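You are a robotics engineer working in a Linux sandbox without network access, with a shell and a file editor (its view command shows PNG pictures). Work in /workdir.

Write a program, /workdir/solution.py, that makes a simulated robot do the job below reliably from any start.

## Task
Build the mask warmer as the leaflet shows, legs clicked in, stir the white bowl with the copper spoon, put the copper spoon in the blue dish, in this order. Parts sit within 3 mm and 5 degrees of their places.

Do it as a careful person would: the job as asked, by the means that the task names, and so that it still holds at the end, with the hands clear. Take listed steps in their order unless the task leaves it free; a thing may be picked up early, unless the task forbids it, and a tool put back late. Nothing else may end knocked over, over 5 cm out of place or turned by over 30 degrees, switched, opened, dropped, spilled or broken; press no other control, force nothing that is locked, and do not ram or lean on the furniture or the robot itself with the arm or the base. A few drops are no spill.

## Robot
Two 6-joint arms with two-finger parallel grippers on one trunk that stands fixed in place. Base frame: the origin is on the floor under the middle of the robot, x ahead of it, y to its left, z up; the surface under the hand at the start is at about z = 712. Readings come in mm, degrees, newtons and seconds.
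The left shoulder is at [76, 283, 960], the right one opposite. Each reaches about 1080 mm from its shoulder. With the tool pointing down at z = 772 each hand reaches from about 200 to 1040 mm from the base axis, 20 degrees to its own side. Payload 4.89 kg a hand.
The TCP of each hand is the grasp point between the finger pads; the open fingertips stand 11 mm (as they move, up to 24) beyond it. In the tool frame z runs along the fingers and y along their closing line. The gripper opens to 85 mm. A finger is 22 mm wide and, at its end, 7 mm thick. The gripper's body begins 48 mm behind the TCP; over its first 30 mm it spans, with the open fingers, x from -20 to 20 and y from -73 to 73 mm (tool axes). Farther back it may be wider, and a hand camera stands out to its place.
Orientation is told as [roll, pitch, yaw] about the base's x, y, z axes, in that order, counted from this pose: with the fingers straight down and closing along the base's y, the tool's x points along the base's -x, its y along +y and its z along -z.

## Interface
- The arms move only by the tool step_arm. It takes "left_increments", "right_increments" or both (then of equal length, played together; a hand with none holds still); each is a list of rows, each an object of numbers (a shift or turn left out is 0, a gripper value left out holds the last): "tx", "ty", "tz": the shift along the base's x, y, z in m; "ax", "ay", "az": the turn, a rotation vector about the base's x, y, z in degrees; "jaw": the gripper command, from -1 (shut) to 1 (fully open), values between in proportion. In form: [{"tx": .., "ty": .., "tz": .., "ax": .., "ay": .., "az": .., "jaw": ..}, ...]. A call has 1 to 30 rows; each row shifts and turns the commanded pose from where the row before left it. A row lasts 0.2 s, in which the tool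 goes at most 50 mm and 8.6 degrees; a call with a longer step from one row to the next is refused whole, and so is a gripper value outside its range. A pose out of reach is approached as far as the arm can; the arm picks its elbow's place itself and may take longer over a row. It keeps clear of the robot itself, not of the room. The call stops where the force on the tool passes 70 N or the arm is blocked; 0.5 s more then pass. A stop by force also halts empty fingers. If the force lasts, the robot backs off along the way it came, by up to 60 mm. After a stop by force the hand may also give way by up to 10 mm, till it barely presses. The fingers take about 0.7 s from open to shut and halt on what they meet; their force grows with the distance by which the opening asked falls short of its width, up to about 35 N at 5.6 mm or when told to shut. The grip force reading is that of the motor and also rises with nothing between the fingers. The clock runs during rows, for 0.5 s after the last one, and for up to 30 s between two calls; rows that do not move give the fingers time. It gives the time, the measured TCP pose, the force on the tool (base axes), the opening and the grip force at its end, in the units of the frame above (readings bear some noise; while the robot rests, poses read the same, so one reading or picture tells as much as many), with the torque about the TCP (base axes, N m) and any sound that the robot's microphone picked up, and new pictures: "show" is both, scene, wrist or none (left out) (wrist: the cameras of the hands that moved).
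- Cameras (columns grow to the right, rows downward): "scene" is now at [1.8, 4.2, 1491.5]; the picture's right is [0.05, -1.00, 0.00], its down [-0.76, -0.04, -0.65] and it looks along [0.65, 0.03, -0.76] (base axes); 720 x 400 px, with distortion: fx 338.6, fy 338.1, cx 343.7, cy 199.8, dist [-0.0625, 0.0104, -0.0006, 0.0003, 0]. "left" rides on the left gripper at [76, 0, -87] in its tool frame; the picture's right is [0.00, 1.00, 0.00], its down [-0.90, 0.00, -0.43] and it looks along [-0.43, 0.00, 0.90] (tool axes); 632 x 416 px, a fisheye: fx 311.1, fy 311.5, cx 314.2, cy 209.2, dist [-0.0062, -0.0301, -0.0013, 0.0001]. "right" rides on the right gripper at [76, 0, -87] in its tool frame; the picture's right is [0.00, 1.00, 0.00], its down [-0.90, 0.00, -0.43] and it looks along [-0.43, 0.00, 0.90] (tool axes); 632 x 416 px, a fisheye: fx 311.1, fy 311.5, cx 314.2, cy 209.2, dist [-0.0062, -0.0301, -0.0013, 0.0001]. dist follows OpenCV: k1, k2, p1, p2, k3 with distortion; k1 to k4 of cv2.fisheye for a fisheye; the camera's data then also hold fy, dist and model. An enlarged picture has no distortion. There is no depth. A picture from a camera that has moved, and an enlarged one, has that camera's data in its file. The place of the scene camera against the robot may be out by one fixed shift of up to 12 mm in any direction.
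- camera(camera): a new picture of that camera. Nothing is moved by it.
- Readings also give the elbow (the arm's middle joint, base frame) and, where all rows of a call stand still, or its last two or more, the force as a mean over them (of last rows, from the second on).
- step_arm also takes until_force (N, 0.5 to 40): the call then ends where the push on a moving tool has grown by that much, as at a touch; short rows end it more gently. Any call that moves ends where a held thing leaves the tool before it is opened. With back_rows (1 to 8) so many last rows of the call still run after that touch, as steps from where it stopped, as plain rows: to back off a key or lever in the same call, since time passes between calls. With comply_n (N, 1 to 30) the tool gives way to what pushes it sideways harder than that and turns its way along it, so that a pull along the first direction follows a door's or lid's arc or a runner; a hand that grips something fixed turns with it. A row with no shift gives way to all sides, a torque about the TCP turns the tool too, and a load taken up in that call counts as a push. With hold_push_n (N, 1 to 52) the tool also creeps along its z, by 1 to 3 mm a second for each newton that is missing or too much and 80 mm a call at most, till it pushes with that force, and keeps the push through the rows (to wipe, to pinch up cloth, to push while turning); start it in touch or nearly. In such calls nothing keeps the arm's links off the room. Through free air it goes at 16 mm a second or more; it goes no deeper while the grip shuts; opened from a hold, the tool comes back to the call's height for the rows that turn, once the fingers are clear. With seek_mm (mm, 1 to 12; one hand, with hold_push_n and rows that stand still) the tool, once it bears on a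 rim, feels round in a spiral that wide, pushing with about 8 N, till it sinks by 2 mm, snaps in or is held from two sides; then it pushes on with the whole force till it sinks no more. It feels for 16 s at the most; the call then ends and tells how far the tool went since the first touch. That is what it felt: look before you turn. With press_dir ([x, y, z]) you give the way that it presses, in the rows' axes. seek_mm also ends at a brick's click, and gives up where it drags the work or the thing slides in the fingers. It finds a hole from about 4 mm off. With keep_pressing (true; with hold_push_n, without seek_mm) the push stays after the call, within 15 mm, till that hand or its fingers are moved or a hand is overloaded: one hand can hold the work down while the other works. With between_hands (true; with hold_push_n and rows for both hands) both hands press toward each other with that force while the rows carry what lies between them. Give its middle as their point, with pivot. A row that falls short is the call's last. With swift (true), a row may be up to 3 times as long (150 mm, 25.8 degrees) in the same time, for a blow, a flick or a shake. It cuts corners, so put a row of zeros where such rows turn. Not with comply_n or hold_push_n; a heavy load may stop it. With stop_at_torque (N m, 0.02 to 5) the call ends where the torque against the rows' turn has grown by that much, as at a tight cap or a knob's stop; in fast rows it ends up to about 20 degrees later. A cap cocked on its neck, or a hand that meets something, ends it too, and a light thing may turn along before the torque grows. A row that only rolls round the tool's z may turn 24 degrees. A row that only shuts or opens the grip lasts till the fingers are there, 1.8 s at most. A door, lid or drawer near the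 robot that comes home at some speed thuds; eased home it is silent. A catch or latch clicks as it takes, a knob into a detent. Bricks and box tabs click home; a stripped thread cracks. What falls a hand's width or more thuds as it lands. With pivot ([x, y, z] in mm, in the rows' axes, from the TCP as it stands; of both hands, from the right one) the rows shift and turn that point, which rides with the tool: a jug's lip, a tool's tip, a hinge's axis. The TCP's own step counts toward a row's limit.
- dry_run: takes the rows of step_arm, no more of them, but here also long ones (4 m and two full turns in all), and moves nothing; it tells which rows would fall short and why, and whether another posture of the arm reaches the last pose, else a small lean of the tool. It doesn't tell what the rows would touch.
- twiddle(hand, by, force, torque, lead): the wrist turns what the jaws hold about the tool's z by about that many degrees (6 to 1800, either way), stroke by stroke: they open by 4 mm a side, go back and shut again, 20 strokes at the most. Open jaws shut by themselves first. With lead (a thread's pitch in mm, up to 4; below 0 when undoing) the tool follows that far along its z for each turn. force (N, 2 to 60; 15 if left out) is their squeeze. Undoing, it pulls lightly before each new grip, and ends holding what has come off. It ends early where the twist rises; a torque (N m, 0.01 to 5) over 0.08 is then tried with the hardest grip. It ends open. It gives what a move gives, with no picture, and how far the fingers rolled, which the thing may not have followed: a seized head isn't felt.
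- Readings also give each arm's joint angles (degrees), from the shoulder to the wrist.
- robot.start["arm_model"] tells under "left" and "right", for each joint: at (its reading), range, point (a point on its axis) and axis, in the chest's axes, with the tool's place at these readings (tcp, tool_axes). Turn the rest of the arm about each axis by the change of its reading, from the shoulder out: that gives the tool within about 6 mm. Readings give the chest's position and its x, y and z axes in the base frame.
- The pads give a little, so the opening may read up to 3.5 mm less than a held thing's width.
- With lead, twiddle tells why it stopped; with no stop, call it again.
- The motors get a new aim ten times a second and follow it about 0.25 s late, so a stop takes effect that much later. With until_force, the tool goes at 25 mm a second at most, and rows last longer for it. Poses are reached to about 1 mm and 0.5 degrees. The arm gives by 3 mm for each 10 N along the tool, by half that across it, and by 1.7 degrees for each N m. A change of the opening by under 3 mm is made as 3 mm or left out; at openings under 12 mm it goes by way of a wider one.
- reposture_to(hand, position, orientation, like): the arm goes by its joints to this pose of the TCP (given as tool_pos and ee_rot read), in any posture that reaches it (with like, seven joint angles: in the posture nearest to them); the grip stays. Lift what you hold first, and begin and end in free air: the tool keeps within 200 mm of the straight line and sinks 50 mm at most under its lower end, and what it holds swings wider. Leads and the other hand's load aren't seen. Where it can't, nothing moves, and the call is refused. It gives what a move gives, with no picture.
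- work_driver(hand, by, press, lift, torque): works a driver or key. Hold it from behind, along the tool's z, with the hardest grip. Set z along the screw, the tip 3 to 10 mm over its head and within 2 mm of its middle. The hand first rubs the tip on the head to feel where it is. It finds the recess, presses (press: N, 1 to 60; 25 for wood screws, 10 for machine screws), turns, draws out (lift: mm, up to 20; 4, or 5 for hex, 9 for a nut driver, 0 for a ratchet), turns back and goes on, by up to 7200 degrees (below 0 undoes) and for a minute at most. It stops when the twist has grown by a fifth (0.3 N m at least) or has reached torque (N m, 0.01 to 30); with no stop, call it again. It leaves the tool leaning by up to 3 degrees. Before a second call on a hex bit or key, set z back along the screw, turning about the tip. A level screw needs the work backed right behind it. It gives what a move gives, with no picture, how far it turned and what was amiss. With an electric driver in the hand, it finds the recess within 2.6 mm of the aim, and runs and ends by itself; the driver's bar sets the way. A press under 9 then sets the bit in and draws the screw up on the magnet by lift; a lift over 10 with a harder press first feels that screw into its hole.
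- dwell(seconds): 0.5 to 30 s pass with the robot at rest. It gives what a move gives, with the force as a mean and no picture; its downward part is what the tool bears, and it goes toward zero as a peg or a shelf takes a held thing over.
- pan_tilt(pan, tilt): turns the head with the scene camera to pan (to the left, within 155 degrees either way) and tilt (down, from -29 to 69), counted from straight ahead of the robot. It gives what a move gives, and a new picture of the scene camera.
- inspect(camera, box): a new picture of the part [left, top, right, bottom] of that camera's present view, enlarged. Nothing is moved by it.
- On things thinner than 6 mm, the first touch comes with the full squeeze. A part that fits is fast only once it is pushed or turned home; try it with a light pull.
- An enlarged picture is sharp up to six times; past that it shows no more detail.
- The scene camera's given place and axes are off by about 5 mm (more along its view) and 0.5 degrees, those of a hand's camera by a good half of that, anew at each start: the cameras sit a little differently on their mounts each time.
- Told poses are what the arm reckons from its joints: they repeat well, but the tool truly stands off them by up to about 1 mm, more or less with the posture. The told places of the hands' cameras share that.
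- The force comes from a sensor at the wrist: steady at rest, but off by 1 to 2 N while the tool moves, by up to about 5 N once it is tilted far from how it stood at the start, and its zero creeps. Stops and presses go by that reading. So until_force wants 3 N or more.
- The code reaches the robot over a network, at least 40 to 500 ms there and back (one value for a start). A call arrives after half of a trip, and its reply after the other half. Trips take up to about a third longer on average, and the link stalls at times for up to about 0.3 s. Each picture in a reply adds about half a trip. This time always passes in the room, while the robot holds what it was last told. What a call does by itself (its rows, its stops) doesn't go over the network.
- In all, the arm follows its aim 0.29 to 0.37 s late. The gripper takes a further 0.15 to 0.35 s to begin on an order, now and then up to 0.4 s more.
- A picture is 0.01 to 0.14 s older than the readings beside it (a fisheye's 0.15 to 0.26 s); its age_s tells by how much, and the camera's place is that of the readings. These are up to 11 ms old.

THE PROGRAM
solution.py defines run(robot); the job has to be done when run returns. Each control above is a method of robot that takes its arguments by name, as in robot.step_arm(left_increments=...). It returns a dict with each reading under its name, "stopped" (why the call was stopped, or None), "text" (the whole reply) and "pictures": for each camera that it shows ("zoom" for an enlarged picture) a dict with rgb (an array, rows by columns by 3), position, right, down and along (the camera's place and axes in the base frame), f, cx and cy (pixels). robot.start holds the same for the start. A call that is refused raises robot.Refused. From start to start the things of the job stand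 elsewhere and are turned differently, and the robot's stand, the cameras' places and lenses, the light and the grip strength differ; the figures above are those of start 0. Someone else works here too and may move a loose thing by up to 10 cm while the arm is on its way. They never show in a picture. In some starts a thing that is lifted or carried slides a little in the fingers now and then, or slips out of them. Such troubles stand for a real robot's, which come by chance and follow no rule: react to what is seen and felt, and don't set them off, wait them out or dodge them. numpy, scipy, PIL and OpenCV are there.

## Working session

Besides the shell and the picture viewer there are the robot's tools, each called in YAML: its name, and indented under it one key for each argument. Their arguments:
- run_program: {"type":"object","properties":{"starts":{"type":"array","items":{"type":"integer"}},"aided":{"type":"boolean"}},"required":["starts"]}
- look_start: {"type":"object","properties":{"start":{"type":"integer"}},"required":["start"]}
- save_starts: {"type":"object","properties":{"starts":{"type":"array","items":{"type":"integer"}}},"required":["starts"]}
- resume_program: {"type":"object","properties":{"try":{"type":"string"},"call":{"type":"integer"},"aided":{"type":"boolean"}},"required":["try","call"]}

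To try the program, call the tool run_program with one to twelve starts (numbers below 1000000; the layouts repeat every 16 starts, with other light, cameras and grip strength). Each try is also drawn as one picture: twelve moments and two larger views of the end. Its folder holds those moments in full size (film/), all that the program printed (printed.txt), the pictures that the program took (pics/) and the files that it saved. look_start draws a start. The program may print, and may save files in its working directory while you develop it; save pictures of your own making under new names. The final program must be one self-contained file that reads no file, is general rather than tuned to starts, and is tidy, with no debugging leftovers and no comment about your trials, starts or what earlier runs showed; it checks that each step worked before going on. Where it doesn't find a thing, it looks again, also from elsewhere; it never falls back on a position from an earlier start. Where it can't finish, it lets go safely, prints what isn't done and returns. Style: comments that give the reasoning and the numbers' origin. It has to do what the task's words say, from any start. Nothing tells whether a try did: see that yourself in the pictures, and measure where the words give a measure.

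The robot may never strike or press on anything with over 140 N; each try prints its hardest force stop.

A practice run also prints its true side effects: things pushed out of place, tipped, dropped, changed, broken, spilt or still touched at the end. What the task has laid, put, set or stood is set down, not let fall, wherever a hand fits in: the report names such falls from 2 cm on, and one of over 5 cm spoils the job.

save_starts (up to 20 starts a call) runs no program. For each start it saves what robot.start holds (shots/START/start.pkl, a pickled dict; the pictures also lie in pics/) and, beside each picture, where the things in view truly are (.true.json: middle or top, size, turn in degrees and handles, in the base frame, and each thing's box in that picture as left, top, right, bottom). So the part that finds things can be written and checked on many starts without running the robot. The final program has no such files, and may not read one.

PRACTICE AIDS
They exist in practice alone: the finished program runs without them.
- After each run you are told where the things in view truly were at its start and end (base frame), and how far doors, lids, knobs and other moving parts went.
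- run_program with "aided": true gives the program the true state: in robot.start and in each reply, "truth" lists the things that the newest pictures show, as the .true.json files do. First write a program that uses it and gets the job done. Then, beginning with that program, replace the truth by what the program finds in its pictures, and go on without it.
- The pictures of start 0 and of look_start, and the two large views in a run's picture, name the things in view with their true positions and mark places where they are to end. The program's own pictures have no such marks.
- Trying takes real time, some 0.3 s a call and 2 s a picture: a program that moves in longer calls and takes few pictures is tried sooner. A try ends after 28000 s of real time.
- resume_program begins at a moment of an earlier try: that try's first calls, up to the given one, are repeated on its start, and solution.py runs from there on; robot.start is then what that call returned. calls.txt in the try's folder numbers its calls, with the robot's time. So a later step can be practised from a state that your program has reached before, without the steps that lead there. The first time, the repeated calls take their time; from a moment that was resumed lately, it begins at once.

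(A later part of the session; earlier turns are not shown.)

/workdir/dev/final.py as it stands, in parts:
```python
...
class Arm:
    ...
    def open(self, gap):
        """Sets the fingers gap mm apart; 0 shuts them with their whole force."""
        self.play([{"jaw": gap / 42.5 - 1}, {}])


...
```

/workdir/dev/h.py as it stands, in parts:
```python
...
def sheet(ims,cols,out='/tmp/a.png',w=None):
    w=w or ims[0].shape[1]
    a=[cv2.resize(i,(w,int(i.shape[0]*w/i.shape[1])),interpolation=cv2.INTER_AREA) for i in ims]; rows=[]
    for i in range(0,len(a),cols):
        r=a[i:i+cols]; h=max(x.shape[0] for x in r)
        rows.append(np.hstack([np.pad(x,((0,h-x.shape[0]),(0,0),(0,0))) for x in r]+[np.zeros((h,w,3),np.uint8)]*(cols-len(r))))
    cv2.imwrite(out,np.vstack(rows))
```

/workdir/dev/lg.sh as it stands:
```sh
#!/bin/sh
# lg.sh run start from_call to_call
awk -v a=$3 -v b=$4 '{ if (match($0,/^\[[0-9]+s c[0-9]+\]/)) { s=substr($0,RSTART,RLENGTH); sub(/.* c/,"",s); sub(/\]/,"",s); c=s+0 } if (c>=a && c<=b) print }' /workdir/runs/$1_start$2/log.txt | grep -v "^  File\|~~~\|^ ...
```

View /tmp/a.png

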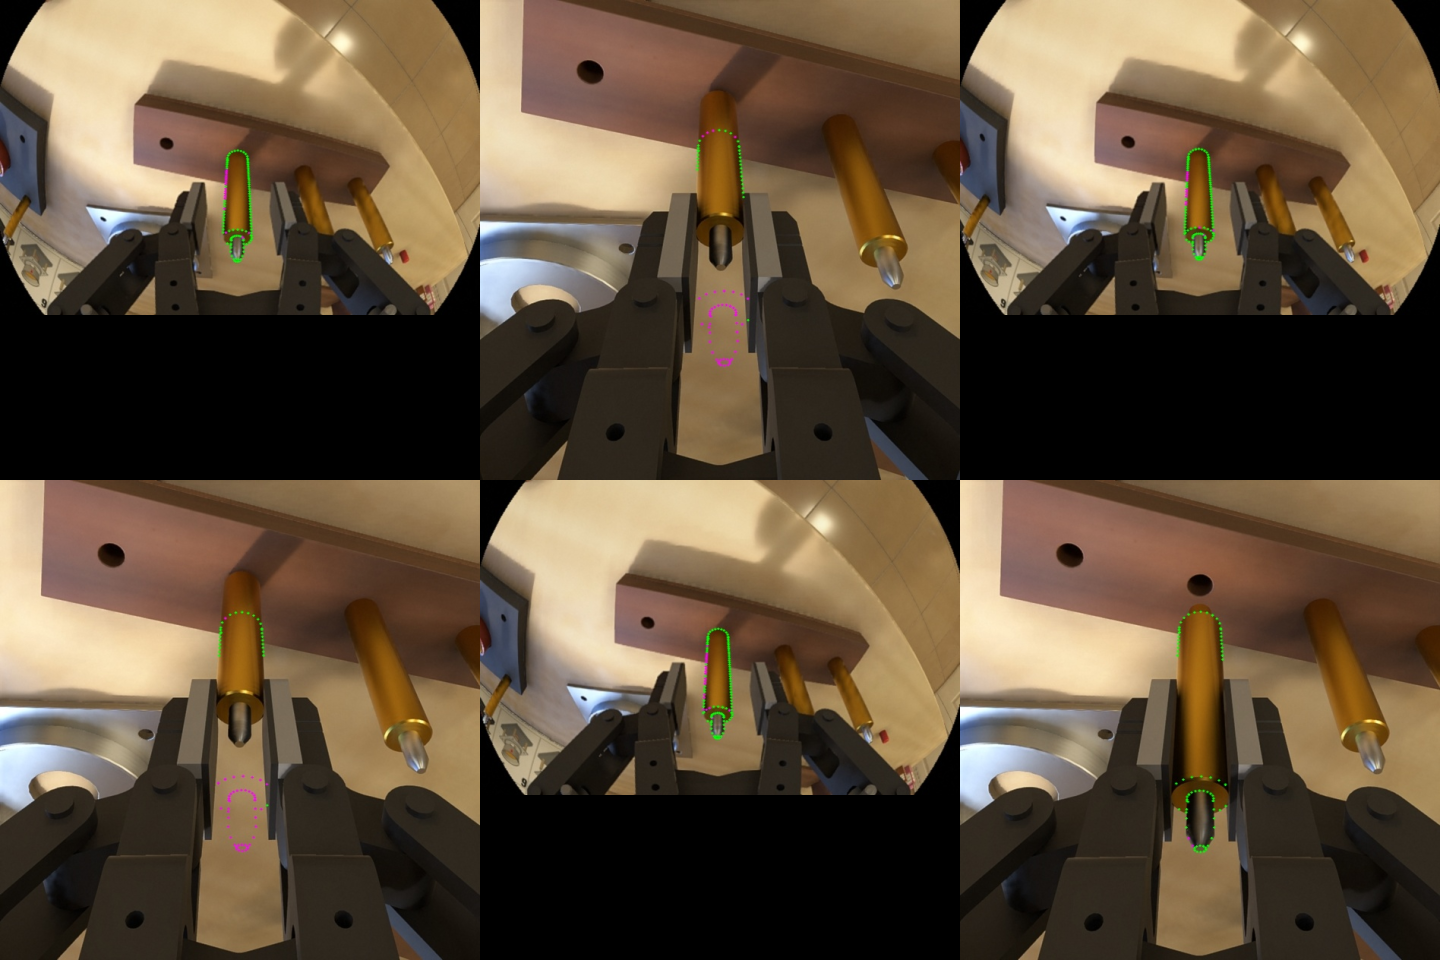

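run_program:
  starts: [58,59,60,61,62,63,64,65]

```text
start 58: the program ran to its end; ended at 653 s after 269 calls; force stops 0; side effects: none; picture: runs/048_start58/film.png
truly, at the start (base frame, mm): red candle cup middle [508.0, -147.0, 727.0], turned -2.0 degrees; beeswax candle middle [447.0, -202.0, 732.0], turned 143.0 degrees; warming plate middle [829.0, 2.0, 721.0], turned 165.0 degrees; white bowl middle [581.0, -288.0, 744.0], turned 46.0 degrees; brass leg middle [795.0, 226.0, 765.0], turned -31.0 degrees; brass leg middle [770.0, 183.0, 765.0], turned -31.0 degrees; brass leg middle [744.0, 140.0, 765.0], turned -31.0 degrees; brass leg middle [718.0, 98.0, 765.0], turned -31.0 degrees; copper spoon middle [589.0, -28.0, 720.0], turned 41.0 degrees; blue dish top [435.0, -330.0, 715.0], turned -41.0 degrees; leaflet middle [831.0, -346.0, 845.0], turned -128.0 degrees; leg block middle [757.0, 162.0, 722.0], turned -121.0 degrees; warmer base middle [697.0, -145.0, 722.0], turned -135.0 degrees; blue dish middle [435.0, -330.0, 719.0], turned -41.0 degrees
truly, at the end (base frame, mm): red candle cup middle [697.0, -145.0, 734.0], turned 14.0 degrees; beeswax candle middle [699.0, -145.0, 743.0], turned 158.0 degrees; warming plate middle [697.0, -144.0, 807.0], turned 135.0 degrees; white bowl middle [697.0, -144.0, 835.0], turned 62.0 degrees; brass leg middle [624.0, -146.0, 766.0], turned -60.0 degrees; brass leg middle [697.0, -72.0, 766.0], turned -60.0 degrees; brass leg middle [697.0, -219.0, 766.0], turned -45.0 degrees; copper spoon middle [435.0, -332.0, 724.0], turned -42.0 degrees; blue dish top [435.0, -330.0, 715.0], turned -41.0 degrees; pink gift box left front ear middle [337.0, -677.0, 713.0], turned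 to -0.0 degrees (shut 90.0, open 0.0); pink gift box wall top middle [277.0, -581.0, 713.0], turned to -0.0 degrees (shut 90.0, open 0.0); pink gift box inner wall middle [296.0, -561.0, 713.0], turned to 0.0 degrees (shut 90.0, open 0.0); pink gift box front wall middle [257.0, -600.0, 713.0], turned to -0.0 degrees (shut 90.0, open 0.0); second window handle middle [732.0, -793.0, 1077.0], turned to 0.0 degrees (shut 0.0, open 90.0)
truly, parts that move: pink gift box left front ear turns from 90 (shut) to 0 (open) degrees: -0 at the start, -0 to -0 on the way, -0 at the end; pink gift box wall top turns from 90 (shut) to 0 (open) degrees: -0 at the start, -0 to -0 on the way, -0 at the end; pink gift box inner wall turns from 90 (shut) to 0 (open) degrees: 0 at the start, 0 to 0 on the way, 0 at the end; pink gift box front wall turns from 90 (shut) to 0 (open) degrees: -0 at the start, -0 to -0 on the way, -0 at the end; second window handle turns from 0 (shut) to 90 (open) degrees: 0 at the start, 0 to 0 on the way, 0 at the end
cpu 56 [] | The job is done.

start 59: the program ran to its end; ended at 778 s after 317 calls; force stops 0; side effects: none; picture: runs/048_start59/film.png
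truly, at the start (base frame, mm): red candle cup middle [701.0, 137.0, 727.0], turned 115.0 degrees; beeswax candle middle [605.0, -158.0, 732.0], turned 97.0 degrees; warming plate middle [1019.0, 161.0, 721.0], turned -64.0 degrees; white bowl middle [717.0, -220.0, 744.0], turned -47.0 degrees; brass leg middle [881.0, 272.0, 765.0], turned -52.0 degrees; brass leg middle [841.0, 242.0, 765.0], turned -52.0 degrees; brass leg middle [802.0, 211.0, 765.0], turned -52.0 degrees; brass leg middle [762.0, 181.0, 765.0], turned -52.0 degrees; copper spoon middle [572.0, -8.0, 720.0], turned -143.0 degrees; blue dish top [488.0, -209.0, 715.0], turned -43.0 degrees; leg block middle [821.0, 226.0, 722.0], turned -142.0 degrees; blue dish middle [488.0, -209.0, 719.0], turned -43.0 degrees; warmer base middle [768.0, -4.0, 722.0], turned -135.0 degrees; honey tin middle [383.0, -276.0, 722.0], turned -135.0 degrees; wrapped shea bar middle [446.0, -333.0, 722.0], turned -127.0 degrees
truly, at the end (base frame, mm): red candle cup middle [768.0, -3.0, 734.0], turned 116.0 degrees; beeswax candle middle [768.0, -4.0, 743.0], turned 114.0 degrees; warming plate middle [768.0, -3.0, 807.0], turned -133.0 degrees; white bowl middle [769.0, -4.0, 835.0], turned -60.0 degrees; brass leg middle [695.0, -5.0, 766.0], turned -75.0 degrees; brass leg middle [767.0, 70.0, 766.0], turned -60.0 degrees; brass leg middle [770.0, -77.0, 766.0], turned -75.0 degrees; brass leg middle [842.0, -1.0, 766.0], turned -61.0 degrees; copper spoon middle [489.0, -209.0, 724.0], turned 137.0 degrees; blue dish top [488.0, -209.0, 715.0], turned -43.0 degrees; pink gift box left side middle [338.0, -605.0, 713.0], turned to 0.0 degrees (shut 90.0, open 0.0); pink gift box left back ear middle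 [271.0, -672.0, 713.0], turned to 0.0 degrees (shut 90.0, open 0.0)
truly, parts that move: pink gift box left side turns from 90 (shut) to 0 (open) degrees: 0 at the start, 0 to 0 on the way, 0 at the end; pink gift box left back ear turns from 90 (shut) to 0 (open) degrees: 0 at the start, 0 to 0 on the way, 0 at the end; pink gift box inner wall turns from 90 (shut) to 0 (open) degrees: 0 at the start, 0 to 0 on the way, 0 at the end; pink gift box right front ear turns from 90 (shut) to 0 (open) degrees: -0 at the start, -0 to -0 on the way, -0 at the end; pink gift box wall top turns from 90 (shut) to 0 (open) degrees: -0 at the start, -0 to -0 on the way, -0 at the end
cpu 74 ['[248s c103] the leg is not between the fingers', '[487s c208] the plate does not sit in its place'] | The job is done.

start 60: the program ran to its end; ended at 655 s after 269 calls; force stops 0; side effects: none; picture: runs/048_start60/film.png
truly, at the start (base frame, mm): red candle cup middle [538.0, 78.0, 727.0], turned 156.0 degrees; beeswax candle middle [586.0, -28.0, 732.0], turned -114.0 degrees; warming plate middle [965.0, 187.0, 721.0], turned -45.0 degrees; white bowl middle [685.0, -110.0, 744.0], turned 173.0 degrees; brass leg middle [912.0, 399.0, 765.0], turned -27.0 degrees; brass leg middle [889.0, 355.0, 765.0], turned -27.0 degrees; brass leg middle [866.0, 310.0, 765.0], turned -27.0 degrees; brass leg middle [843.0, 266.0, 765.0], turned -27.0 degrees; copper spoon middle [668.0, 204.0, 720.0], turned -110.0 degrees; blue dish top [486.0, -115.0, 715.0], turned -47.0 degrees; blue dish middle [486.0, -115.0, 719.0], turned -47.0 degrees; wrapped shea bar middle [446.0, -262.0, 722.0], turned -127.0 degrees; honey tin middle [383.0, -206.0, 722.0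], turned -135.0 degrees; flat oil bottle middle [512.0, -318.0, 721.0], turned -55.0 degrees
truly, at the end (base frame, mm): red candle cup middle [767.0, 67.0, 734.0], turned 156.0 degrees; beeswax candle middle [767.0, 67.0, 743.0], turned -98.0 degrees; warming plate middle [769.0, 67.0, 807.0], turned -135.0 degrees; white bowl middle [768.0, 68.0, 835.0], turned -172.0 degrees; brass leg middle [694.0, 67.0, 766.0], turned -44.0 degrees; brass leg middle [767.0, 141.0, 766.0], turned -45.0 degrees; brass leg middle [768.0, -6.0, 766.0], turned -44.0 degrees; brass leg middle [841.0, 67.0, 766.0], turned -44.0 degrees; copper spoon middle [485.0, -117.0, 724.0], turned 133.0 degrees; blue dish top [486.0, -115.0, 715.0], turned -47.0 degrees; pink gift box left back ear middle [271.0, -601.0, 713.0], turned to 0.0 degrees (shut 90.0, open 0.0); pink gift box left side middle [338.0, -534.0, 713.0], turned to 0.0 degrees (shut 90.0, open 0.0)
truly, parts that move: pink gift box left back ear turns from 90 (shut) to 0 (open) degrees: 0 at the start, 0 to 0 on the way, 0 at the end; pink gift box left side turns from 90 (shut) to 0 (open) degrees: 0 at the start, 0 to 0 on the way, 0 at the end; pink gift box right front ear turns from 90 (shut) to 0 (open) degrees: -0 at the start, -0 to -0 on the way, -0 at the end; pink gift box inner wall turns from 90 (shut) to 0 (open) degrees: 0 at the start, 0 to 0 on the way, 0 at the end; pink gift box wall top turns from 90 (shut) to 0 (open) degrees: -0 at the start, -0 to -0 on the way, -0 at the end
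cpu 52 [] | The job is done.

start 61: the program ran to its end; ended at 767 s after 309 calls; force stops 0; side effects: none; picture: runs/048_start61/film.png
truly, at the start (base frame, mm): red candle cup middle [586.0, -27.0, 727.0], turned -84.0 degrees; beeswax candle middle [579.0, -226.0, 732.0], turned -135.0 degrees; warming plate middle [957.0, 68.0, 721.0], turned -103.0 degrees; white bowl middle [702.0, -264.0, 744.0], turned -30.0 degrees; brass leg middle [871.0, 288.0, 765.0], turned -25.0 degrees; brass leg middle [850.0, 243.0, 765.0], turned -25.0 degrees; brass leg middle [828.0, 197.0, 765.0], turned -25.0 degrees; brass leg middle [807.0, 152.0, 765.0], turned -25.0 degrees; copper spoon middle [684.0, 79.0, 720.0], turned 176.0 degrees; blue dish top [495.0, -288.0, 715.0], turned -52.0 degrees; warmer base middle [768.0, -75.0, 722.0], turned -135.0 degrees; blue dish middle [495.0, -288.0, 719.0], turned -52.0 degrees; leg block middle [839.0, 220.0, 722.0], turned -115.0 degrees; leaflet middle [978.0, -299.0, 845.0], turned -140.0 degrees; wrapped shea bar middle [446.0, -404.0, 722.0], turned -127.0 degrees; flat oil bottle middle [512.0, -460.0, 721.0], turned -55.0 degrees
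truly, at the end (base frame, mm): red candle cup middle [766.0, -75.0, 734.0], turned -84.0 degrees; beeswax candle middle [766.0, -75.0, 743.0], turned -119.0 degrees; warming plate middle [766.0, -75.0, 807.0], turned -134.0 degrees; white bowl middle [765.0, -75.0, 835.0], turned -44.0 degrees; brass leg middle [693.0, -76.0, 766.0], turned -58.0 degrees; brass leg middle [766.0, -1.0, 766.0], turned -39.0 degrees; brass leg middle [767.0, -149.0, 766.0], turned -45.0 degrees; brass leg middle [840.0, -74.0, 766.0], turned -45.0 degrees; copper spoon middle [493.0, -290.0, 724.0], turned -54.0 degrees; blue dish top [495.0, -288.0, 715.0], turned -52.0 degrees; pink gift box left side middle [338.0, -675.0, 713.0], turned to 0.0 degrees (shut 90.0, open 0.0); pink gift box middle [260.0, -597.0, 713.0], turned 135.0 degrees; pink gift box left front ear middle [407.0, -606.0, 713.0], turned to -0.0 degrees (shut 90.0, open 0.0); pink gift box front wall middle [328.0, -529.0, 713.0], turned to -0.0 degrees (shut 90.0, open 0.0)
truly, parts that move: pink gift box left side turns from 90 (shut) to 0 (open) degrees: 0 at the start, 0 to 0 on the way, 0 at the end; pink gift box left front ear turns from 90 (shut) to 0 (open) degrees: -0 at the start, -0 to -0 on the way, -0 at the end; pink gift box front wall turns from 90 (shut) to 0 (open) degrees: -0 at the start, -0 to -0 on the way, -0 at the end; pink gift box inner wall turns from 90 (shut) to 0 (open) degrees: 0 at the start, 0 to 0 on the way, 0 at the end; pink gift box right front ear turns from 90 (shut) to 0 (open) degrees: -0 at the start, -0 to -0 on the way, -0 at the end; pink gift box wall top turns from 90 (shut) to 0 (open) degrees: -0 at the start, -0 to -0 on the way, -0 at the end
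cpu 87 [] | The job is done.

start 62: the program ran to its end; ended at 745 s after 322 calls; force stops 0; side effects: none; picture: runs/048_start62/film.png
truly, at the start (base frame, mm): red candle cup middle [606.0, 62.0, 727.0], turned 113.0 degrees; beeswax candle middle [457.0, -58.0, 732.0], turned 109.0 degrees; warming plate middle [994.0, 86.0, 721.0], turned 139.0 degrees; white bowl middle [657.0, -145.0, 744.0], turned -30.0 degrees; brass leg middle [894.0, 324.0, 765.0], turned -22.0 degrees; brass leg middle [875.0, 278.0, 765.0], turned -22.0 degrees; brass leg middle [857.0, 231.0, 765.0], turned -22.0 degrees; brass leg middle [838.0, 185.0, 765.0], turned -22.0 degrees; copper spoon middle [704.0, 61.0, 720.0], turned 46.0 degrees; blue dish top [553.0, -244.0, 715.0], turned -41.0 degrees; blue dish middle [553.0, -244.0, 719.0], turned -41.0 degrees; honey tin middle [418.0, -312.0, 722.0], turned -135.0 degrees; wrapped shea bar middle [482.0, -368.0, 722.0], turned -127.0 degrees; flat oil bottle middle [547.0, -424.0, 721.0], turned -55.0 degrees
truly, at the end (base frame, mm): red candle cup middle [802.0, -40.0, 734.0], turned 98.0 degrees; beeswax candle middle [804.0, -40.0, 743.0], turned 124.0 degrees; warming plate middle [802.0, -39.0, 807.0], turned 135.0 degrees; white bowl middle [802.0, -40.0, 835.0], turned -31.0 degrees; brass leg middle [729.0, -40.0, 766.0], turned -56.0 degrees; brass leg middle [803.0, 34.0, 766.0], turned -40.0 degrees; brass leg middle [803.0, -113.0, 766.0], turned -45.0 degrees; brass leg middle [877.0, -40.0, 766.0], turned -30.0 degrees; copper spoon middle [553.0, -247.0, 724.0], turned -40.0 degrees; blue dish top [553.0, -244.0, 715.0], turned -41.0 degrees; pink gift box left side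 middle [374.0, -640.0, 713.0], turned to 0.0 degrees (shut 90.0, open 0.0); pink gift box middle [295.0, -562.0, 713.0], turned 135.0 degrees; pink gift box left back ear middle [306.0, -707.0, 713.0], turned to 0.0 degrees (shut 90.0, open 0.0); pink gift box back wall middle [228.0, -629.0, 713.0], turned to -0.0 degrees (shut 90.0, open 0.0)
truly, parts that move: pink gift box left side turns from 90 (shut) to 0 (open) degrees: 0 at the start, 0 to 0 on the way, 0 at the end; pink gift box left back ear turns from 90 (shut) to 0 (open) degrees: 0 at the start, 0 to 0 on the way, 0 at the end; pink gift box back wall turns from 90 (shut) to 0 (open) degrees: -0 at the start, -0 to -0 on the way, -0 at the end; pink gift box right front ear turns from 90 (shut) to 0 (open) degrees: -0 at the start, -0 to -0 on the way, -0 at the end; pink gift box inner wall turns from 90 (shut) to 0 (open) degrees: 0 at the start, 0 to 0 on the way, 0 at the end; pink gift box wall top turns from 90 (shut) to 0 (open) degrees: -0 at the start, -0 to -0 on the way, -0 at the end
cpu 90 ['[432s c203] the plate is no longer there'] | The job is done.

start 63: the program ran to its end; ended at 634 s after 264 calls; force stops 0; side effects: none; picture: runs/048_start63/film.png
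truly, at the start (base frame, mm): red candle cup middle [489.0, 11.0, 727.0], turned -105.0 degrees; beeswax candle middle [463.0, -78.0, 732.0], turned 138.0 degrees; warming plate middle [902.0, 134.0, 721.0], turned -153.0 degrees; white bowl middle [596.0, -160.0, 744.0], turned -44.0 degrees; brass leg middle [839.0, 287.0, 765.0], turned -38.0 degrees; brass leg middle [808.0, 248.0, 765.0], turned -38.0 degrees; brass leg middle [778.0, 208.0, 765.0], turned -38.0 degrees; brass leg middle [747.0, 169.0, 765.0], turned -38.0 degrees; copper spoon middle [597.0, 102.0, 720.0], turned -132.0 degrees; blue dish top [421.0, -207.0, 715.0], turned -54.0 degrees; leaflet middle [877.0, -260.0, 845.0], turned -128.0 degrees; blue dish middle [421.0, -207.0, 719.0], turned -54.0 degrees; warmer base middle [697.0, -4.0, 722.0], turned -135.0 degrees; leg block middle [793.0, 228.0, 722.0], turned -128.0 degrees
truly, at the end (base frame, mm): red candle cup middle [695.0, -4.0, 734.0], turned -105.0 degrees; beeswax candle middle [694.0, -4.0, 743.0], turned 153.0 degrees; warming plate middle [695.0, -5.0, 807.0], turned -135.0 degrees; white bowl middle [693.0, -5.0, 835.0], turned -29.0 degrees; brass leg middle [622.0, -5.0, 766.0], turned -75.0 degrees; brass leg middle [694.0, 70.0, 766.0], turned -44.0 degrees; brass leg middle [696.0, -78.0, 766.0], turned -59.0 degrees; brass leg middle [769.0, -3.0, 766.0], turned -44.0 degrees; copper spoon middle [421.0, -208.0, 724.0], turned 126.0 degrees; blue dish top [421.0, -207.0, 715.0], turned -54.0 degrees; second window handle middle [732.0, -652.0, 1077.0], turned to 0.0 degrees (shut 0.0, open 90.0); pink gift box left side middle [268.0, -605.0, 713.0], turned to 0.0 degrees (shut 90.0, open 0.0); pink gift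 box left front ear middle [336.0, -536.0, 713.0], turned to -0.0 degrees (shut 90.0, open 0.0)
truly, parts that move: second window handle turns from 0 (shut) to 90 (open) degrees: 0 at the start, 0 to 0 on the way, 0 at the end; pink gift box left side turns from 90 (shut) to 0 (open) degrees: 0 at the start, 0 to 0 on the way, 0 at the end; pink gift box left front ear turns from 90 (shut) to 0 (open) degrees: -0 at the start, -0 to -0 on the way, -0 at the end; pink gift box inner wall turns from 90 (shut) to 0 (open) degrees: 0 at the start, 0 to 0 on the way, 0 at the end; pink gift box wall top turns from 90 (shut) to 0 (open) degrees: -0 at the start, -0 to -0 on the way, -0 at the end
cpu 59 [] | The job is done.

start 64: the program ran to its end; ended at 688 s after 268 calls; force stops 0; side effects: none; picture: runs/048_start64/film.png
truly, at the start (base frame, mm): red candle cup middle [580.0, -33.0, 727.0], turned 127.0 degrees; beeswax candle middle [462.0, -5.0, 732.0], turned 83.0 degrees; warming plate middle [963.0, 150.0, 721.0], turned 45.0 degrees; white bowl middle [645.0, -150.0, 744.0], turned -42.0 degrees; brass leg middle [901.0, 318.0, 765.0], turned -69.0 degrees; brass leg middle [854.0, 300.0, 765.0], turned -69.0 degrees; brass leg middle [808.0, 282.0, 765.0], turned -69.0 degrees; brass leg middle [761.0, 263.0, 765.0], turned -69.0 degrees; copper spoon middle [648.0, 102.0, 720.0], turned 61.0 degrees; blue dish top [536.0, -241.0, 715.0], turned -39.0 degrees; blue dish middle [536.0, -241.0, 719.0], turned -39.0 degrees; wrapped shea bar middle [446.0, -333.0, 722.0], turned -127.0 degrees; honey tin middle [383.0, -276.0, 722.0], turned -135.0 degrees; flat oil bottle middle [512.0, -389.0, 721.0], turned -55.0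 degrees; pink gift box inner wall middle [366.0, -420.0, 713.0], turned to 0.0 degrees (shut 90.0, open 0.0); pink gift box wall top middle [347.0, -439.0, 713.0], turned to -0.0 degrees (shut 90.0, open 0.0)
truly, at the end (base frame, mm): red candle cup middle [767.0, -4.0, 734.0], turned 142.0 degrees; beeswax candle middle [767.0, -4.0, 743.0], turned 97.0 degrees; warming plate middle [768.0, -3.0, 807.0], turned -45.0 degrees; white bowl middle [767.0, -3.0, 835.0], turned -26.0 degrees; brass leg middle [694.0, -5.0, 766.0], turned -105.0 degrees; brass leg middle [767.0, 69.0, 766.0], turned -90.0 degrees; brass leg middle [768.0, -78.0, 766.0], turned -105.0 degrees; brass leg middle [841.0, -4.0, 766.0], turned -75.0 degrees; copper spoon middle [539.0, -244.0, 724.0], turned -39.0 degrees; blue dish top [536.0, -241.0, 715.0], turned -39.0 degrees; pink gift box left side middle [338.0, -605.0, 713.0], turned to 0.0 degrees (shut 90.0, open 0.0); pink gift box left back ear middle [271.0, -672.0, 713.0], turned to 0.0 degrees (shut 90.0, open 0.0)
truly, parts that move: pink gift box inner wall turns from 90 (shut) to 0 (open) degrees: 0 at the start, 0 to 0 on the way, 0 at the end; pink gift box wall top turns from 90 (shut) to 0 (open) degrees: -0 at the start, -0 to -0 on the way, -0 at the end; pink gift box left side turns from 90 (shut) to 0 (open) degrees: 0 at the start, 0 to 0 on the way, 0 at the end; pink gift box left back ear turns from 90 (shut) to 0 (open) degrees: 0 at the start, 0 to 0 on the way, 0 at the end
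cpu 65 [] | The job is done.

start 65: the program ran to its end; ended at 630 s after 264 calls; force stops 0; side effects: none; picture: runs/048_start65/film.png
truly, at the start (base frame, mm): red candle cup middle [525.0, 36.0, 727.0], turned 102.0 degrees; beeswax candle middle [658.0, 188.0, 732.0], turned -63.0 degrees; warming plate middle [999.0, 140.0, 721.0], turned 133.0 degrees; white bowl middle [614.0, -35.0, 744.0], turned -48.0 degrees; brass leg middle [920.0, 400.0, 765.0], turned -47.0 degrees; brass leg middle [883.0, 366.0, 765.0], turned -47.0 degrees; brass leg middle [847.0, 331.0, 765.0], turned -47.0 degrees; brass leg middle [810.0, 297.0, 765.0], turned -47.0 degrees; copper spoon middle [737.0, 166.0, 720.0], turned 45.0 degrees; blue dish top [555.0, -188.0, 715.0], turned -41.0 degrees; blue dish middle [555.0, -188.0, 719.0], turned -41.0 degrees; honey tin middle [418.0, -241.0, 722.0], turned -135.0 degrees; wrapped shea bar middle [482.0, -298.0, 722.0], turned -127.0 degrees; flat oil bottle middle [547.0, -354.0, 721.0], turned -55.0 degrees; pink gift box inner wall middle [402.0, -385.0, 713.0], turned to 0.0 degrees (shut 90.0, open 0.0)
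truly, at the end (base frame, mm): red candle cup middle [801.0, 31.0, 734.0], turned 116.0 degrees; beeswax candle middle [801.0, 31.0, 743.0], turned -64.0 degrees; warming plate middle [801.0, 30.0, 807.0], turned 135.0 degrees; white bowl middle [800.0, 31.0, 835.0], turned -48.0 degrees; brass leg middle [727.0, 31.0, 766.0], turned -68.0 degrees; brass leg middle [801.0, 105.0, 766.0], turned -62.0 degrees; brass leg middle [801.0, -42.0, 766.0], turned -79.0 degrees; brass leg middle [874.0, 32.0, 766.0], turned -62.0 degrees; copper spoon middle [553.0, -190.0, 724.0], turned -42.0 degrees; blue dish top [555.0, -188.0, 715.0], turned -41.0 degrees; pink gift box left back ear middle [306.0, -636.0, 713.0], turned to 0.0 degrees (shut 90.0, open 0.0); pink gift box left side middle [374.0, -569.0, 713.0], turned to 0.0 degrees (shut 90.0, open 0.0)
truly, parts that move: pink gift box inner wall turns from 90 (shut) to 0 (open) degrees: 0 at the start, 0 to 0 on the way, 0 at the end; pink gift box left back ear turns from 90 (shut) to 0 (open) degrees: 0 at the start, 0 to 0 on the way, 0 at the end; pink gift box left side turns from 90 (shut) to 0 (open) degrees: 0 at the start, 0 to 0 on the way, 0 at the end; pink gift box wall top turns from 90 (shut) to 0 (open) degrees: -0 at the start, -0 to -0 on the way, -0 at the end
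cpu 56 [] | The job is done.
```

```bash
cd /workdir/dev; for s in 58 59 60 61 62 63 64 65; do echo $s $(grep -h specks ../runs/048_start$s/log.txt | sed 's/specks//'); done; ./lg.sh 048 59 94 112 170; echo ...; ./lg.sh 048 59 190 245 170; echo ...;  ./lg.sh 048 62 195 235 170
```

```text
58 before 0.272 [1. 0.6] after 0.0 w 11.6 [0.7 0.3]
59 before 0.264 [ 0.7 -2. ] after 0.0 w 12.1 [ 0.5 -2. ]
60 before 0.268 [-0.9 0.3] after 0.0 w 11.9 [-0.7 0.2]
61 before 0.261 [-0.8 1.3] after 0.0 w 11.8 [-0.7 1.3]
62 before 0.256 [ 0.2 -0.5] after 0.0 w 12.0 [ 0.2 -0.7]
63 before 0.274 [-0.1 0.3] after 0.0 w 11.9 [-0.1 0.3]
64 before 0.279 [-0.7 1.1] after 0.0 w 12.0 [-0.8 1.1]
65 before 0.257 [-0.6 -0.5] after 0.0 w 12.0 [-0.4 -0.5]
[235s c96] #27 spot leg block ok (821.5,225.5,712.8 y37.0 t0.0) d=[-0.5 -0.7 0. ] r=[ 0. 0. -0.4] ag=0.93/152 col=1.00
[235s c97] #28 confirm leg ok (802.1,211.4,721.8 y37.1 t0.0) d=[0.5 0.9 0. ] r=[0. 0. 0.] ag=0.92/130 col=0.92
[235s c97] pick ('leg', '(802.1,211.4,721.8 y37.0 t0.0)', ([ -6., 663., -2.]), [[0.0, 0.0, -1.0], [0.0, 0.0, 66.4]], 'camx', np.float64(-0.7))
[242s c100] #29 confirm leg ok (802.3,212.4,721.8 y37.0 t0.0) d=[0.2 1. 0. ] r=[0. 0. 0.] ag=0.92/130 col=0.97
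[248s c102] creep (False, ([ 0.1, -0.2, 0.2]), [0.5, 0.8, 0.1], '')
[248s c103] #30 confirm leg ok (807.0,212.0,721.8 y37.1 t0.0) d=[ 4.8 -0.4 0. ] r=[0. 0. 0.] ag=0.80/127 col=0.92
[248s c103] TROUBLE the leg is not between the fingers
Trouble (click in leg 2): the leg is not between the fingers
[260s c107] #31 spot base ok (767.6,-4.8,712.8 y44.8 t0.0) d=[ 0.7 -0.5 0. ] r=[0. 0. 0.4] ag=0.99/287 col=1.00
[266s c111] #32 spot leg block ok (821.2,225.6,712.8 y37.0 t0.0) d=[-0.3 0. 0. ] r=[ 0. 0. -0.5] ag=0.86/152 col=1.00
[266s c112] #33 confirm leg ok (805.9,210.8,721.8 y37.0 t0.0) d=[-0.8 -1.3 0. ] r=[0. 0. 0.] ag=0.85/130 col=0.82
[266s c112] pick ('leg', '(805.9,210.8,721.8 y37.0 t0.0)', ([ -6., 667., -2.]), [[0.0, 0.0, -1.0], [0.0, 0.0, 66.4]], 'camx', np.float64(-0.7))
...
[434s c190] #55 confirm plate ok (1018.7,162.0,712.8 y25.6 t0.0) d=[-0.3 -0.1 0. ] r=[ 0. 0. -0.] ag=0.91/327 col=1.00
[436s c191] [994.0, 212.3, 744.4] w 5.3 g 22.3 F [1.0, 0.0, 0.0] []
[439s c193] #56 check_load plate ok (1018.3,162.6,742.7 y25.7 t0.4) d=[-0.1 0.6 -0. ] r=[-0. -0.1 -0.1] ag=0.86/300 col=1.00
 in hand plate [-0.1 0.6 -0. ] [ 0.1 -0.1 0.1] w 5.3 slide 0.7
[439s c193] bring [-15. 657. -35.]
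[446s c195] #57 confirm base ok (765.6,-2.0,712.8 y44.9 t0.0) d=[-1.7 2.3 0. ] r=[ 0. 0. -0.1] ag=0.97/79 col=0.91
[446s c196] #58 check_load plate ok (768.6,-3.9,827.1 y-44.8 t0.2) d=[0.3 0.1 0.1] r=[ 0.2 0. -0. ] ag=0.85/298 col=1.00
 in hand plate [0.3 0.1 0.1] [-0.1 0.2 0.1] w 5.3 slide 0.4
[452s c198] line_up [ 0.6 -0. 17.1]
[454s c199] creep (True, ([ 0.7, -0.4, 8.8]), [0.9, 0.1, -3.5], '(767.1,-2.4,804.4 y-45.2 t0.2)')
[454s c200] #59 check_load plate ok (767.2,-2.4,804.9 y-45.2 t0.2) d=[ 0.2 -0. 0.5] r=[-0.2 -0. -0. ] ag=0.88/294 col=1.00
 in hand plate [ 0.2 -0. 0.5] [ 0.1 -0.2 -0. ] w 4.8 slide 0.4
[473s c201] [807.5, 35.0, 830.1] w 4.8 g 21.5 F [0.9, 10.0, 5.2] ['the left tool went since the first touch: [2.1, -1.9, -0.5]']
[487s c208] #60 check_seated plate ok (768.6,-3.8,799.3 y-44.1 t1.1) d=[ 3. -1.7 0.5] r=[-1.1 0.2 1. ] ag=0.86/486 col=1.00
[487s c208] TROUBLE the plate does not sit in its place
Trouble (lay the plate on the legs): the plate does not sit in its place
[496s c212] #61 spot base ok (766.6,-1.1,712.8 y46.3 t0.0) d=[-0.4 -0.5 0. ] r=[ 0. 0. -1.1] ag=0.66/220 col=0.27
 ranked plate 1 [(0.58, '(765.6,-4.0,804.0 y46.2 t0.5)'), (0.43, '(763.1,-2.4,807.8 y46.2 t0.0)'), (0.3, '(736.2,24.1,807.8 y46.1 t0.0)')]
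[508s c217] #62 borne_out plate ok (766.8,-4.8,799.2 y46.2 t0.2) d=[ 1.2 -0.8 -4.8] r=[-0.4 -0.6 -0. ] ag=0.89/488 col=1.00
[508s c217] #63 borne_out plate ok (766.6,0.5,807.8 y46.3 t0.0) d=[3.5 2.9 0. ] r=[0. 0. 0.2] ag=0.63/508 col=1.00
 ranked plate 1 [(0.73, '(766.8,-4.8,799.2 y46.2 t0.2)'), (0.6, '(766.6,0.5,807.8 y46.3 t0.0)')]
[519s c221] #64 borne_out plate ok (768.2,-4.0,799.4 y46.1 t0.9) d=[ 2.6 0.1 -4.6] r=[-1. -0.9 -0.1] ag=0.80/971 col=1.00
[519s c221] #65 borne_out plate NO (763.6,-2.6,807.8 y46.2 t0.0) d=[ 0.5 -0.1 0. ] r=[0. 0. 0.1] ag=0.43/1016 col=1.00
 ranked plate 2 [(0.66, '(768.2,-4.0,799.4 y46.1 t0.9)')]
[519s c221] seek ('plate', '(768.2,-4.0,799.4 y46.1 t0.9)')
[519s c221] pick ('plate', '(768.2,-4.0,799.4 y46.1 t0.9)', ([-17., 712., -4.]), [[0.0, 0.0, -1.0], [51.46, 21.32, 29.08]], 'camx', np.float64(-0.4))
[527s c224] #66 confirm plate ok (769.0,-4.0,799.4 y46.1 t0.9) d=[0.8 0. 0. ] r=[ 0. -0. -0.1] ag=0.86/386 col=1.00
[532s c226] creep (False, ([0.4, 0.1, 0.5]), [0.5, 0.1, 0.1], '')
[534s c227] creep (True, ([ 0.5, -0. , 3.9]), [0.7, -0.1, 0.6], '')
[534s c228] #67 confirm plate ok (768.9,-3.9,799.4 y46.2 t0.9) d=[-0.1 0. 0. ] r=[-0. 0. 0.1] ag=0.84/317 col=1.00
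[536s c229] [789.5, 48.2, 828.3] w 5.5 g 23.4 F [0.0, -0.1, 0.5] []
[539s c231] #68 check_load plate ok (770.3,-2.6,827.1 y46.6 t0.8) d=[ 0.5 1.2 -1.7] r=[1.2 0.2 0.2] ag=0.92/326 col=1.00
 in hand plate [ 0.5 1.2 -1.7] [-1. 0.7 -0.2] w 5.5 slide 1.3
[539s c231] bring [-17. 711. -5.]
[544s c233] #69 confirm base ok (767.5,-1.6,712.8 y46.2 t0.0) d=[ 1. -0.5 0. ] r=[ 0. 0. -0.1] ag=0.97/64 col=1.00
[544s c234] #70 check_load plate ok (766.3,-1.5,827.0 y46.3 t0.2) d=[ 0.4 -0.2 0.2] r=[ 0.1 -0.2 0.2] ag=0.93/321 col=1.00
 in hand plate [ 0.4 -0.2 0.2] [-0.2 -0.2 -0.2] w 5.5 slide 0.4
[547s c235] line_up [-0. 0.2 17.1]
[551s c236] creep (True, ([ 0.7, -0.6, 2.9]), [0.8, -0.3, -2.6], '(768.1,-2.1,798.9 y46.3 t0.2)')
[560s c241] #71 check_seated plate ok (767.6,-1.9,799.0 y46.1 t0.8) d=[ 0. -0.4 0.2] r=[-0.8 0.2 -0.1] ag=0.88/496 col=1.00
[567s c244] #72 spot bowl ok (717.5,-220.7,712.8 y-0.9 t0.0) d=[-0.9 0.5 0. ] r=[ 0. 0. -0.9] ag=0.96/182 col=0.23
[567s c244] pick ('bowl', '(717.5,-220.7,712.8 y-0.0 t0.0)', ([-30., 734., 30.]), [[0.0, -0.22, -0.97], [0.0, 58.92, 64.56]], 'camx', np.float64(-1.0))
...
[424s c200] #56 spot plate ok (995.3,84.9,712.3 y49.2 t0.0) d=[-0.3 -0.1 0. ] r=[0. 0. 0.1] ag=0.98/508 col=1.00
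[424s c200] pick ('plate', '(995.3,84.9,712.3 y49.2 t0.0)', ([-10., 779., -45.]), [[-0.1, -0.34, -0.93], [-51.57, 22.03, 31.42]], 'camx', np.float64(0.3))
[432s c203] #57 confirm plate NO (994.4,84.1,712.3 y47.9 t0.0) d=[-0.8 -0.8 0. ] r=[ 0. 0. -1.3] ag=0.10/402 col=1.00
[432s c203] TROUBLE the plate is no longer there
Trouble (lay the plate on the legs): the plate is no longer there
[442s c207] #58 spot plate NO (1030.7,65.3,712.3 y30.5 t0.0) d=[0.4 0. 0. ] r=[ 0. 0. -0.7] ag=0.05/508 col=1.00
[442s c207] #59 spot plate NO (1029.9,112.3,712.3 y36.8 t0.0) d=[-0.3 -0.7 0. ] r=[ 0. 0. -0.9] ag=0.17/508 col=1.00
 ranked plate 1 [(0.26, '(938.0,142.0,712.3 y50.6 t0.0)'), (0.18, '(978.2,144.0,712.3 y78.4 t0.0)'), (0.13, '(936.2,142.5,807.3 y30.4 t0.0)')]
 ranked plate 1 [(0.86, '(965.9,177.2,712.3 y50.4 t0.0)'), (0.74, '(964.0,176.8,715.7 y50.6 t0.7)'), (0.38, '(919.7,-71.5,807.3 y84.4 t0.0)')]
[454s c213] #60 borne_out plate ok (967.2,176.5,712.3 y50.6 t0.0) d=[ 1.3 -0.7 0. ] r=[0. 0. 0.3] ag=0.98/508 col=1.00
[454s c213] #61 borne_out plate ok (967.2,176.6,712.5 y50.7 t0.2) d=[ 3.2 -0.2 -3.2] r=[-0.1 -0.8 0.1] ag=0.99/508 col=1.00
 ranked plate 1 [(0.94, '(967.2,176.5,712.3 y50.6 t0.0)'), (0.82, '(967.2,176.6,712.5 y50.7 t0.2)')]
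[463s c217] #62 borne_out plate ok (967.0,177.6,712.3 y50.6 t0.0) d=[1.1 0.4 0. ] r=[0. 0. 0.2] ag=0.89/1016 col=1.00
[463s c217] #63 borne_out plate ok (966.7,177.8,713.1 y50.6 t0.2) d=[ 2.6 1. -2.7] r=[-0. -0.4 0. ] ag=0.90/1016 col=1.00
 ranked plate 2 [(0.87, '(967.0,177.6,712.3 y50.6 t0.0)'), (0.76, '(966.7,177.8,713.1 y50.6 t0.2)')]
[463s c217] seek ('plate', '(967.0,177.6,712.3 y50.6 t0.0)')
[463s c217] pick ('plate', '(967.0,177.6,712.3 y50.6 t0.0)', ([ -5., 771., 27.]), [[0.11, -0.06, -0.99], [24.64, 50.0, 30.24]], 'camx', np.float64(-0.9))
[469s c220] #64 confirm plate ok (967.2,177.9,712.3 y50.7 t0.0) d=[0.2 0.3 0. ] r=[0. 0. 0.1] ag=0.85/376 col=1.00
[473s c222] creep (False, ([-0.2, -0.5, -0.5]), [-0.8, 0.5, 1.4], '')
[475s c223] creep (True, ([-0.1, -0.4, 3.9]), [-0.3, 0.9, 1.8], '')
[475s c224] #65 confirm plate ok (967.3,178.1,712.3 y50.7 t0.0) d=[0.1 0.1 0. ] r=[0. 0. 0.] ag=0.92/313 col=1.00
[476s c225] [943.9, 228.3, 742.7] w 4.8 g 21.9 F [-0.6, 0.7, 1.0] []
[479s c227] #66 check_load plate ok (967.7,178.6,741.1 y51.1 t0.6) d=[ 0. 0.3 -0.3] r=[-0. 0.6 0.3] ag=0.92/305 col=1.00
 in hand plate [ 0. 0.3 -0.3] [-0.2 0.6 -0.2] w 5.2 slide 0.3
[479s c227] bring [-21. 706. 37.]
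[485s c229] #67 confirm base ok (802.3,-39.4,712.3 y44.7 t0.0) d=[-1.5 0.5 0. ] r=[ 0. 0. -0.1] ag=0.99/67 col=0.50
[485s c230] #68 check_load plate ok (804.4,-40.0,827.2 y45.0 t0.1) d=[0.1 0.1 0.1] r=[ 0.4 -0.1 0. ] ag=0.92/304 col=1.00
 in hand plate [0.1 0.1 0.1] [-0.3 -0.2 0. ] w 5.2 slide 0.4
[488s c231] line_up [-0. 0.3 16.6]
[491s c232] creep (True, ([ 0.2, -0.8, 3.7]), [0.4, -0.4, -1.0], '(802.6,-39.9,799.1 y44.6 t0.4)')
```

```bash
cd /workdir/dev; python - <<'EOF'
exec(open('h.py').read())
ims=[cv2.imread(f'/workdir/runs/048_start59/ov{n:03d}.jpg') for n in (29,30,33,57,58,69)]
sheet(ims,3,w=560)
EOF
grep -h "confirm base" ../runs/048_start*/log.txt | awk '{ if ($0 ~ /\/[0-9][0-9] col/) print }' | sed 's/  */ /g' | cut -c1-150
```

```text
[416s c185] #52 confirm base ok (697.0,-145.2,712.4 y45.3 t0.0) d=[-0.7 0.6 0. ] r=[0. 0. 0.1] ag=0.96/68 col=0.75
[446s c195] #57 confirm base ok (765.6,-2.0,712.8 y44.9 t0.0) d=[-1.7 2.3 0. ] r=[ 0. 0. -0.1] ag=0.97/79 col=0.91
[544s c233] #69 confirm base ok (767.5,-1.6,712.8 y46.2 t0.0) d=[ 1. -0.5 0. ] r=[ 0. 0. -0.1] ag=0.97/64 col=1.00
[483s c214] #60 confirm base ok (767.6,-75.9,712.3 y45.4 t0.0) d=[-0.1 -0.2 0. ] r=[0. 0. 0.1] ag=0.96/76 col=0.89
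[485s c229] #67 confirm base ok (802.3,-39.4,712.3 y44.7 t0.0) d=[-1.5 0.5 0. ] r=[ 0. 0. -0.1] ag=0.99/67 col=0.50
[407s c181] #52 confirm base ok (695.0,-5.1,711.4 y45.3 t0.0) d=[-1. -0.1 0. ] r=[ 0. 0. -0.] ag=1.00/62 col=1.00
```

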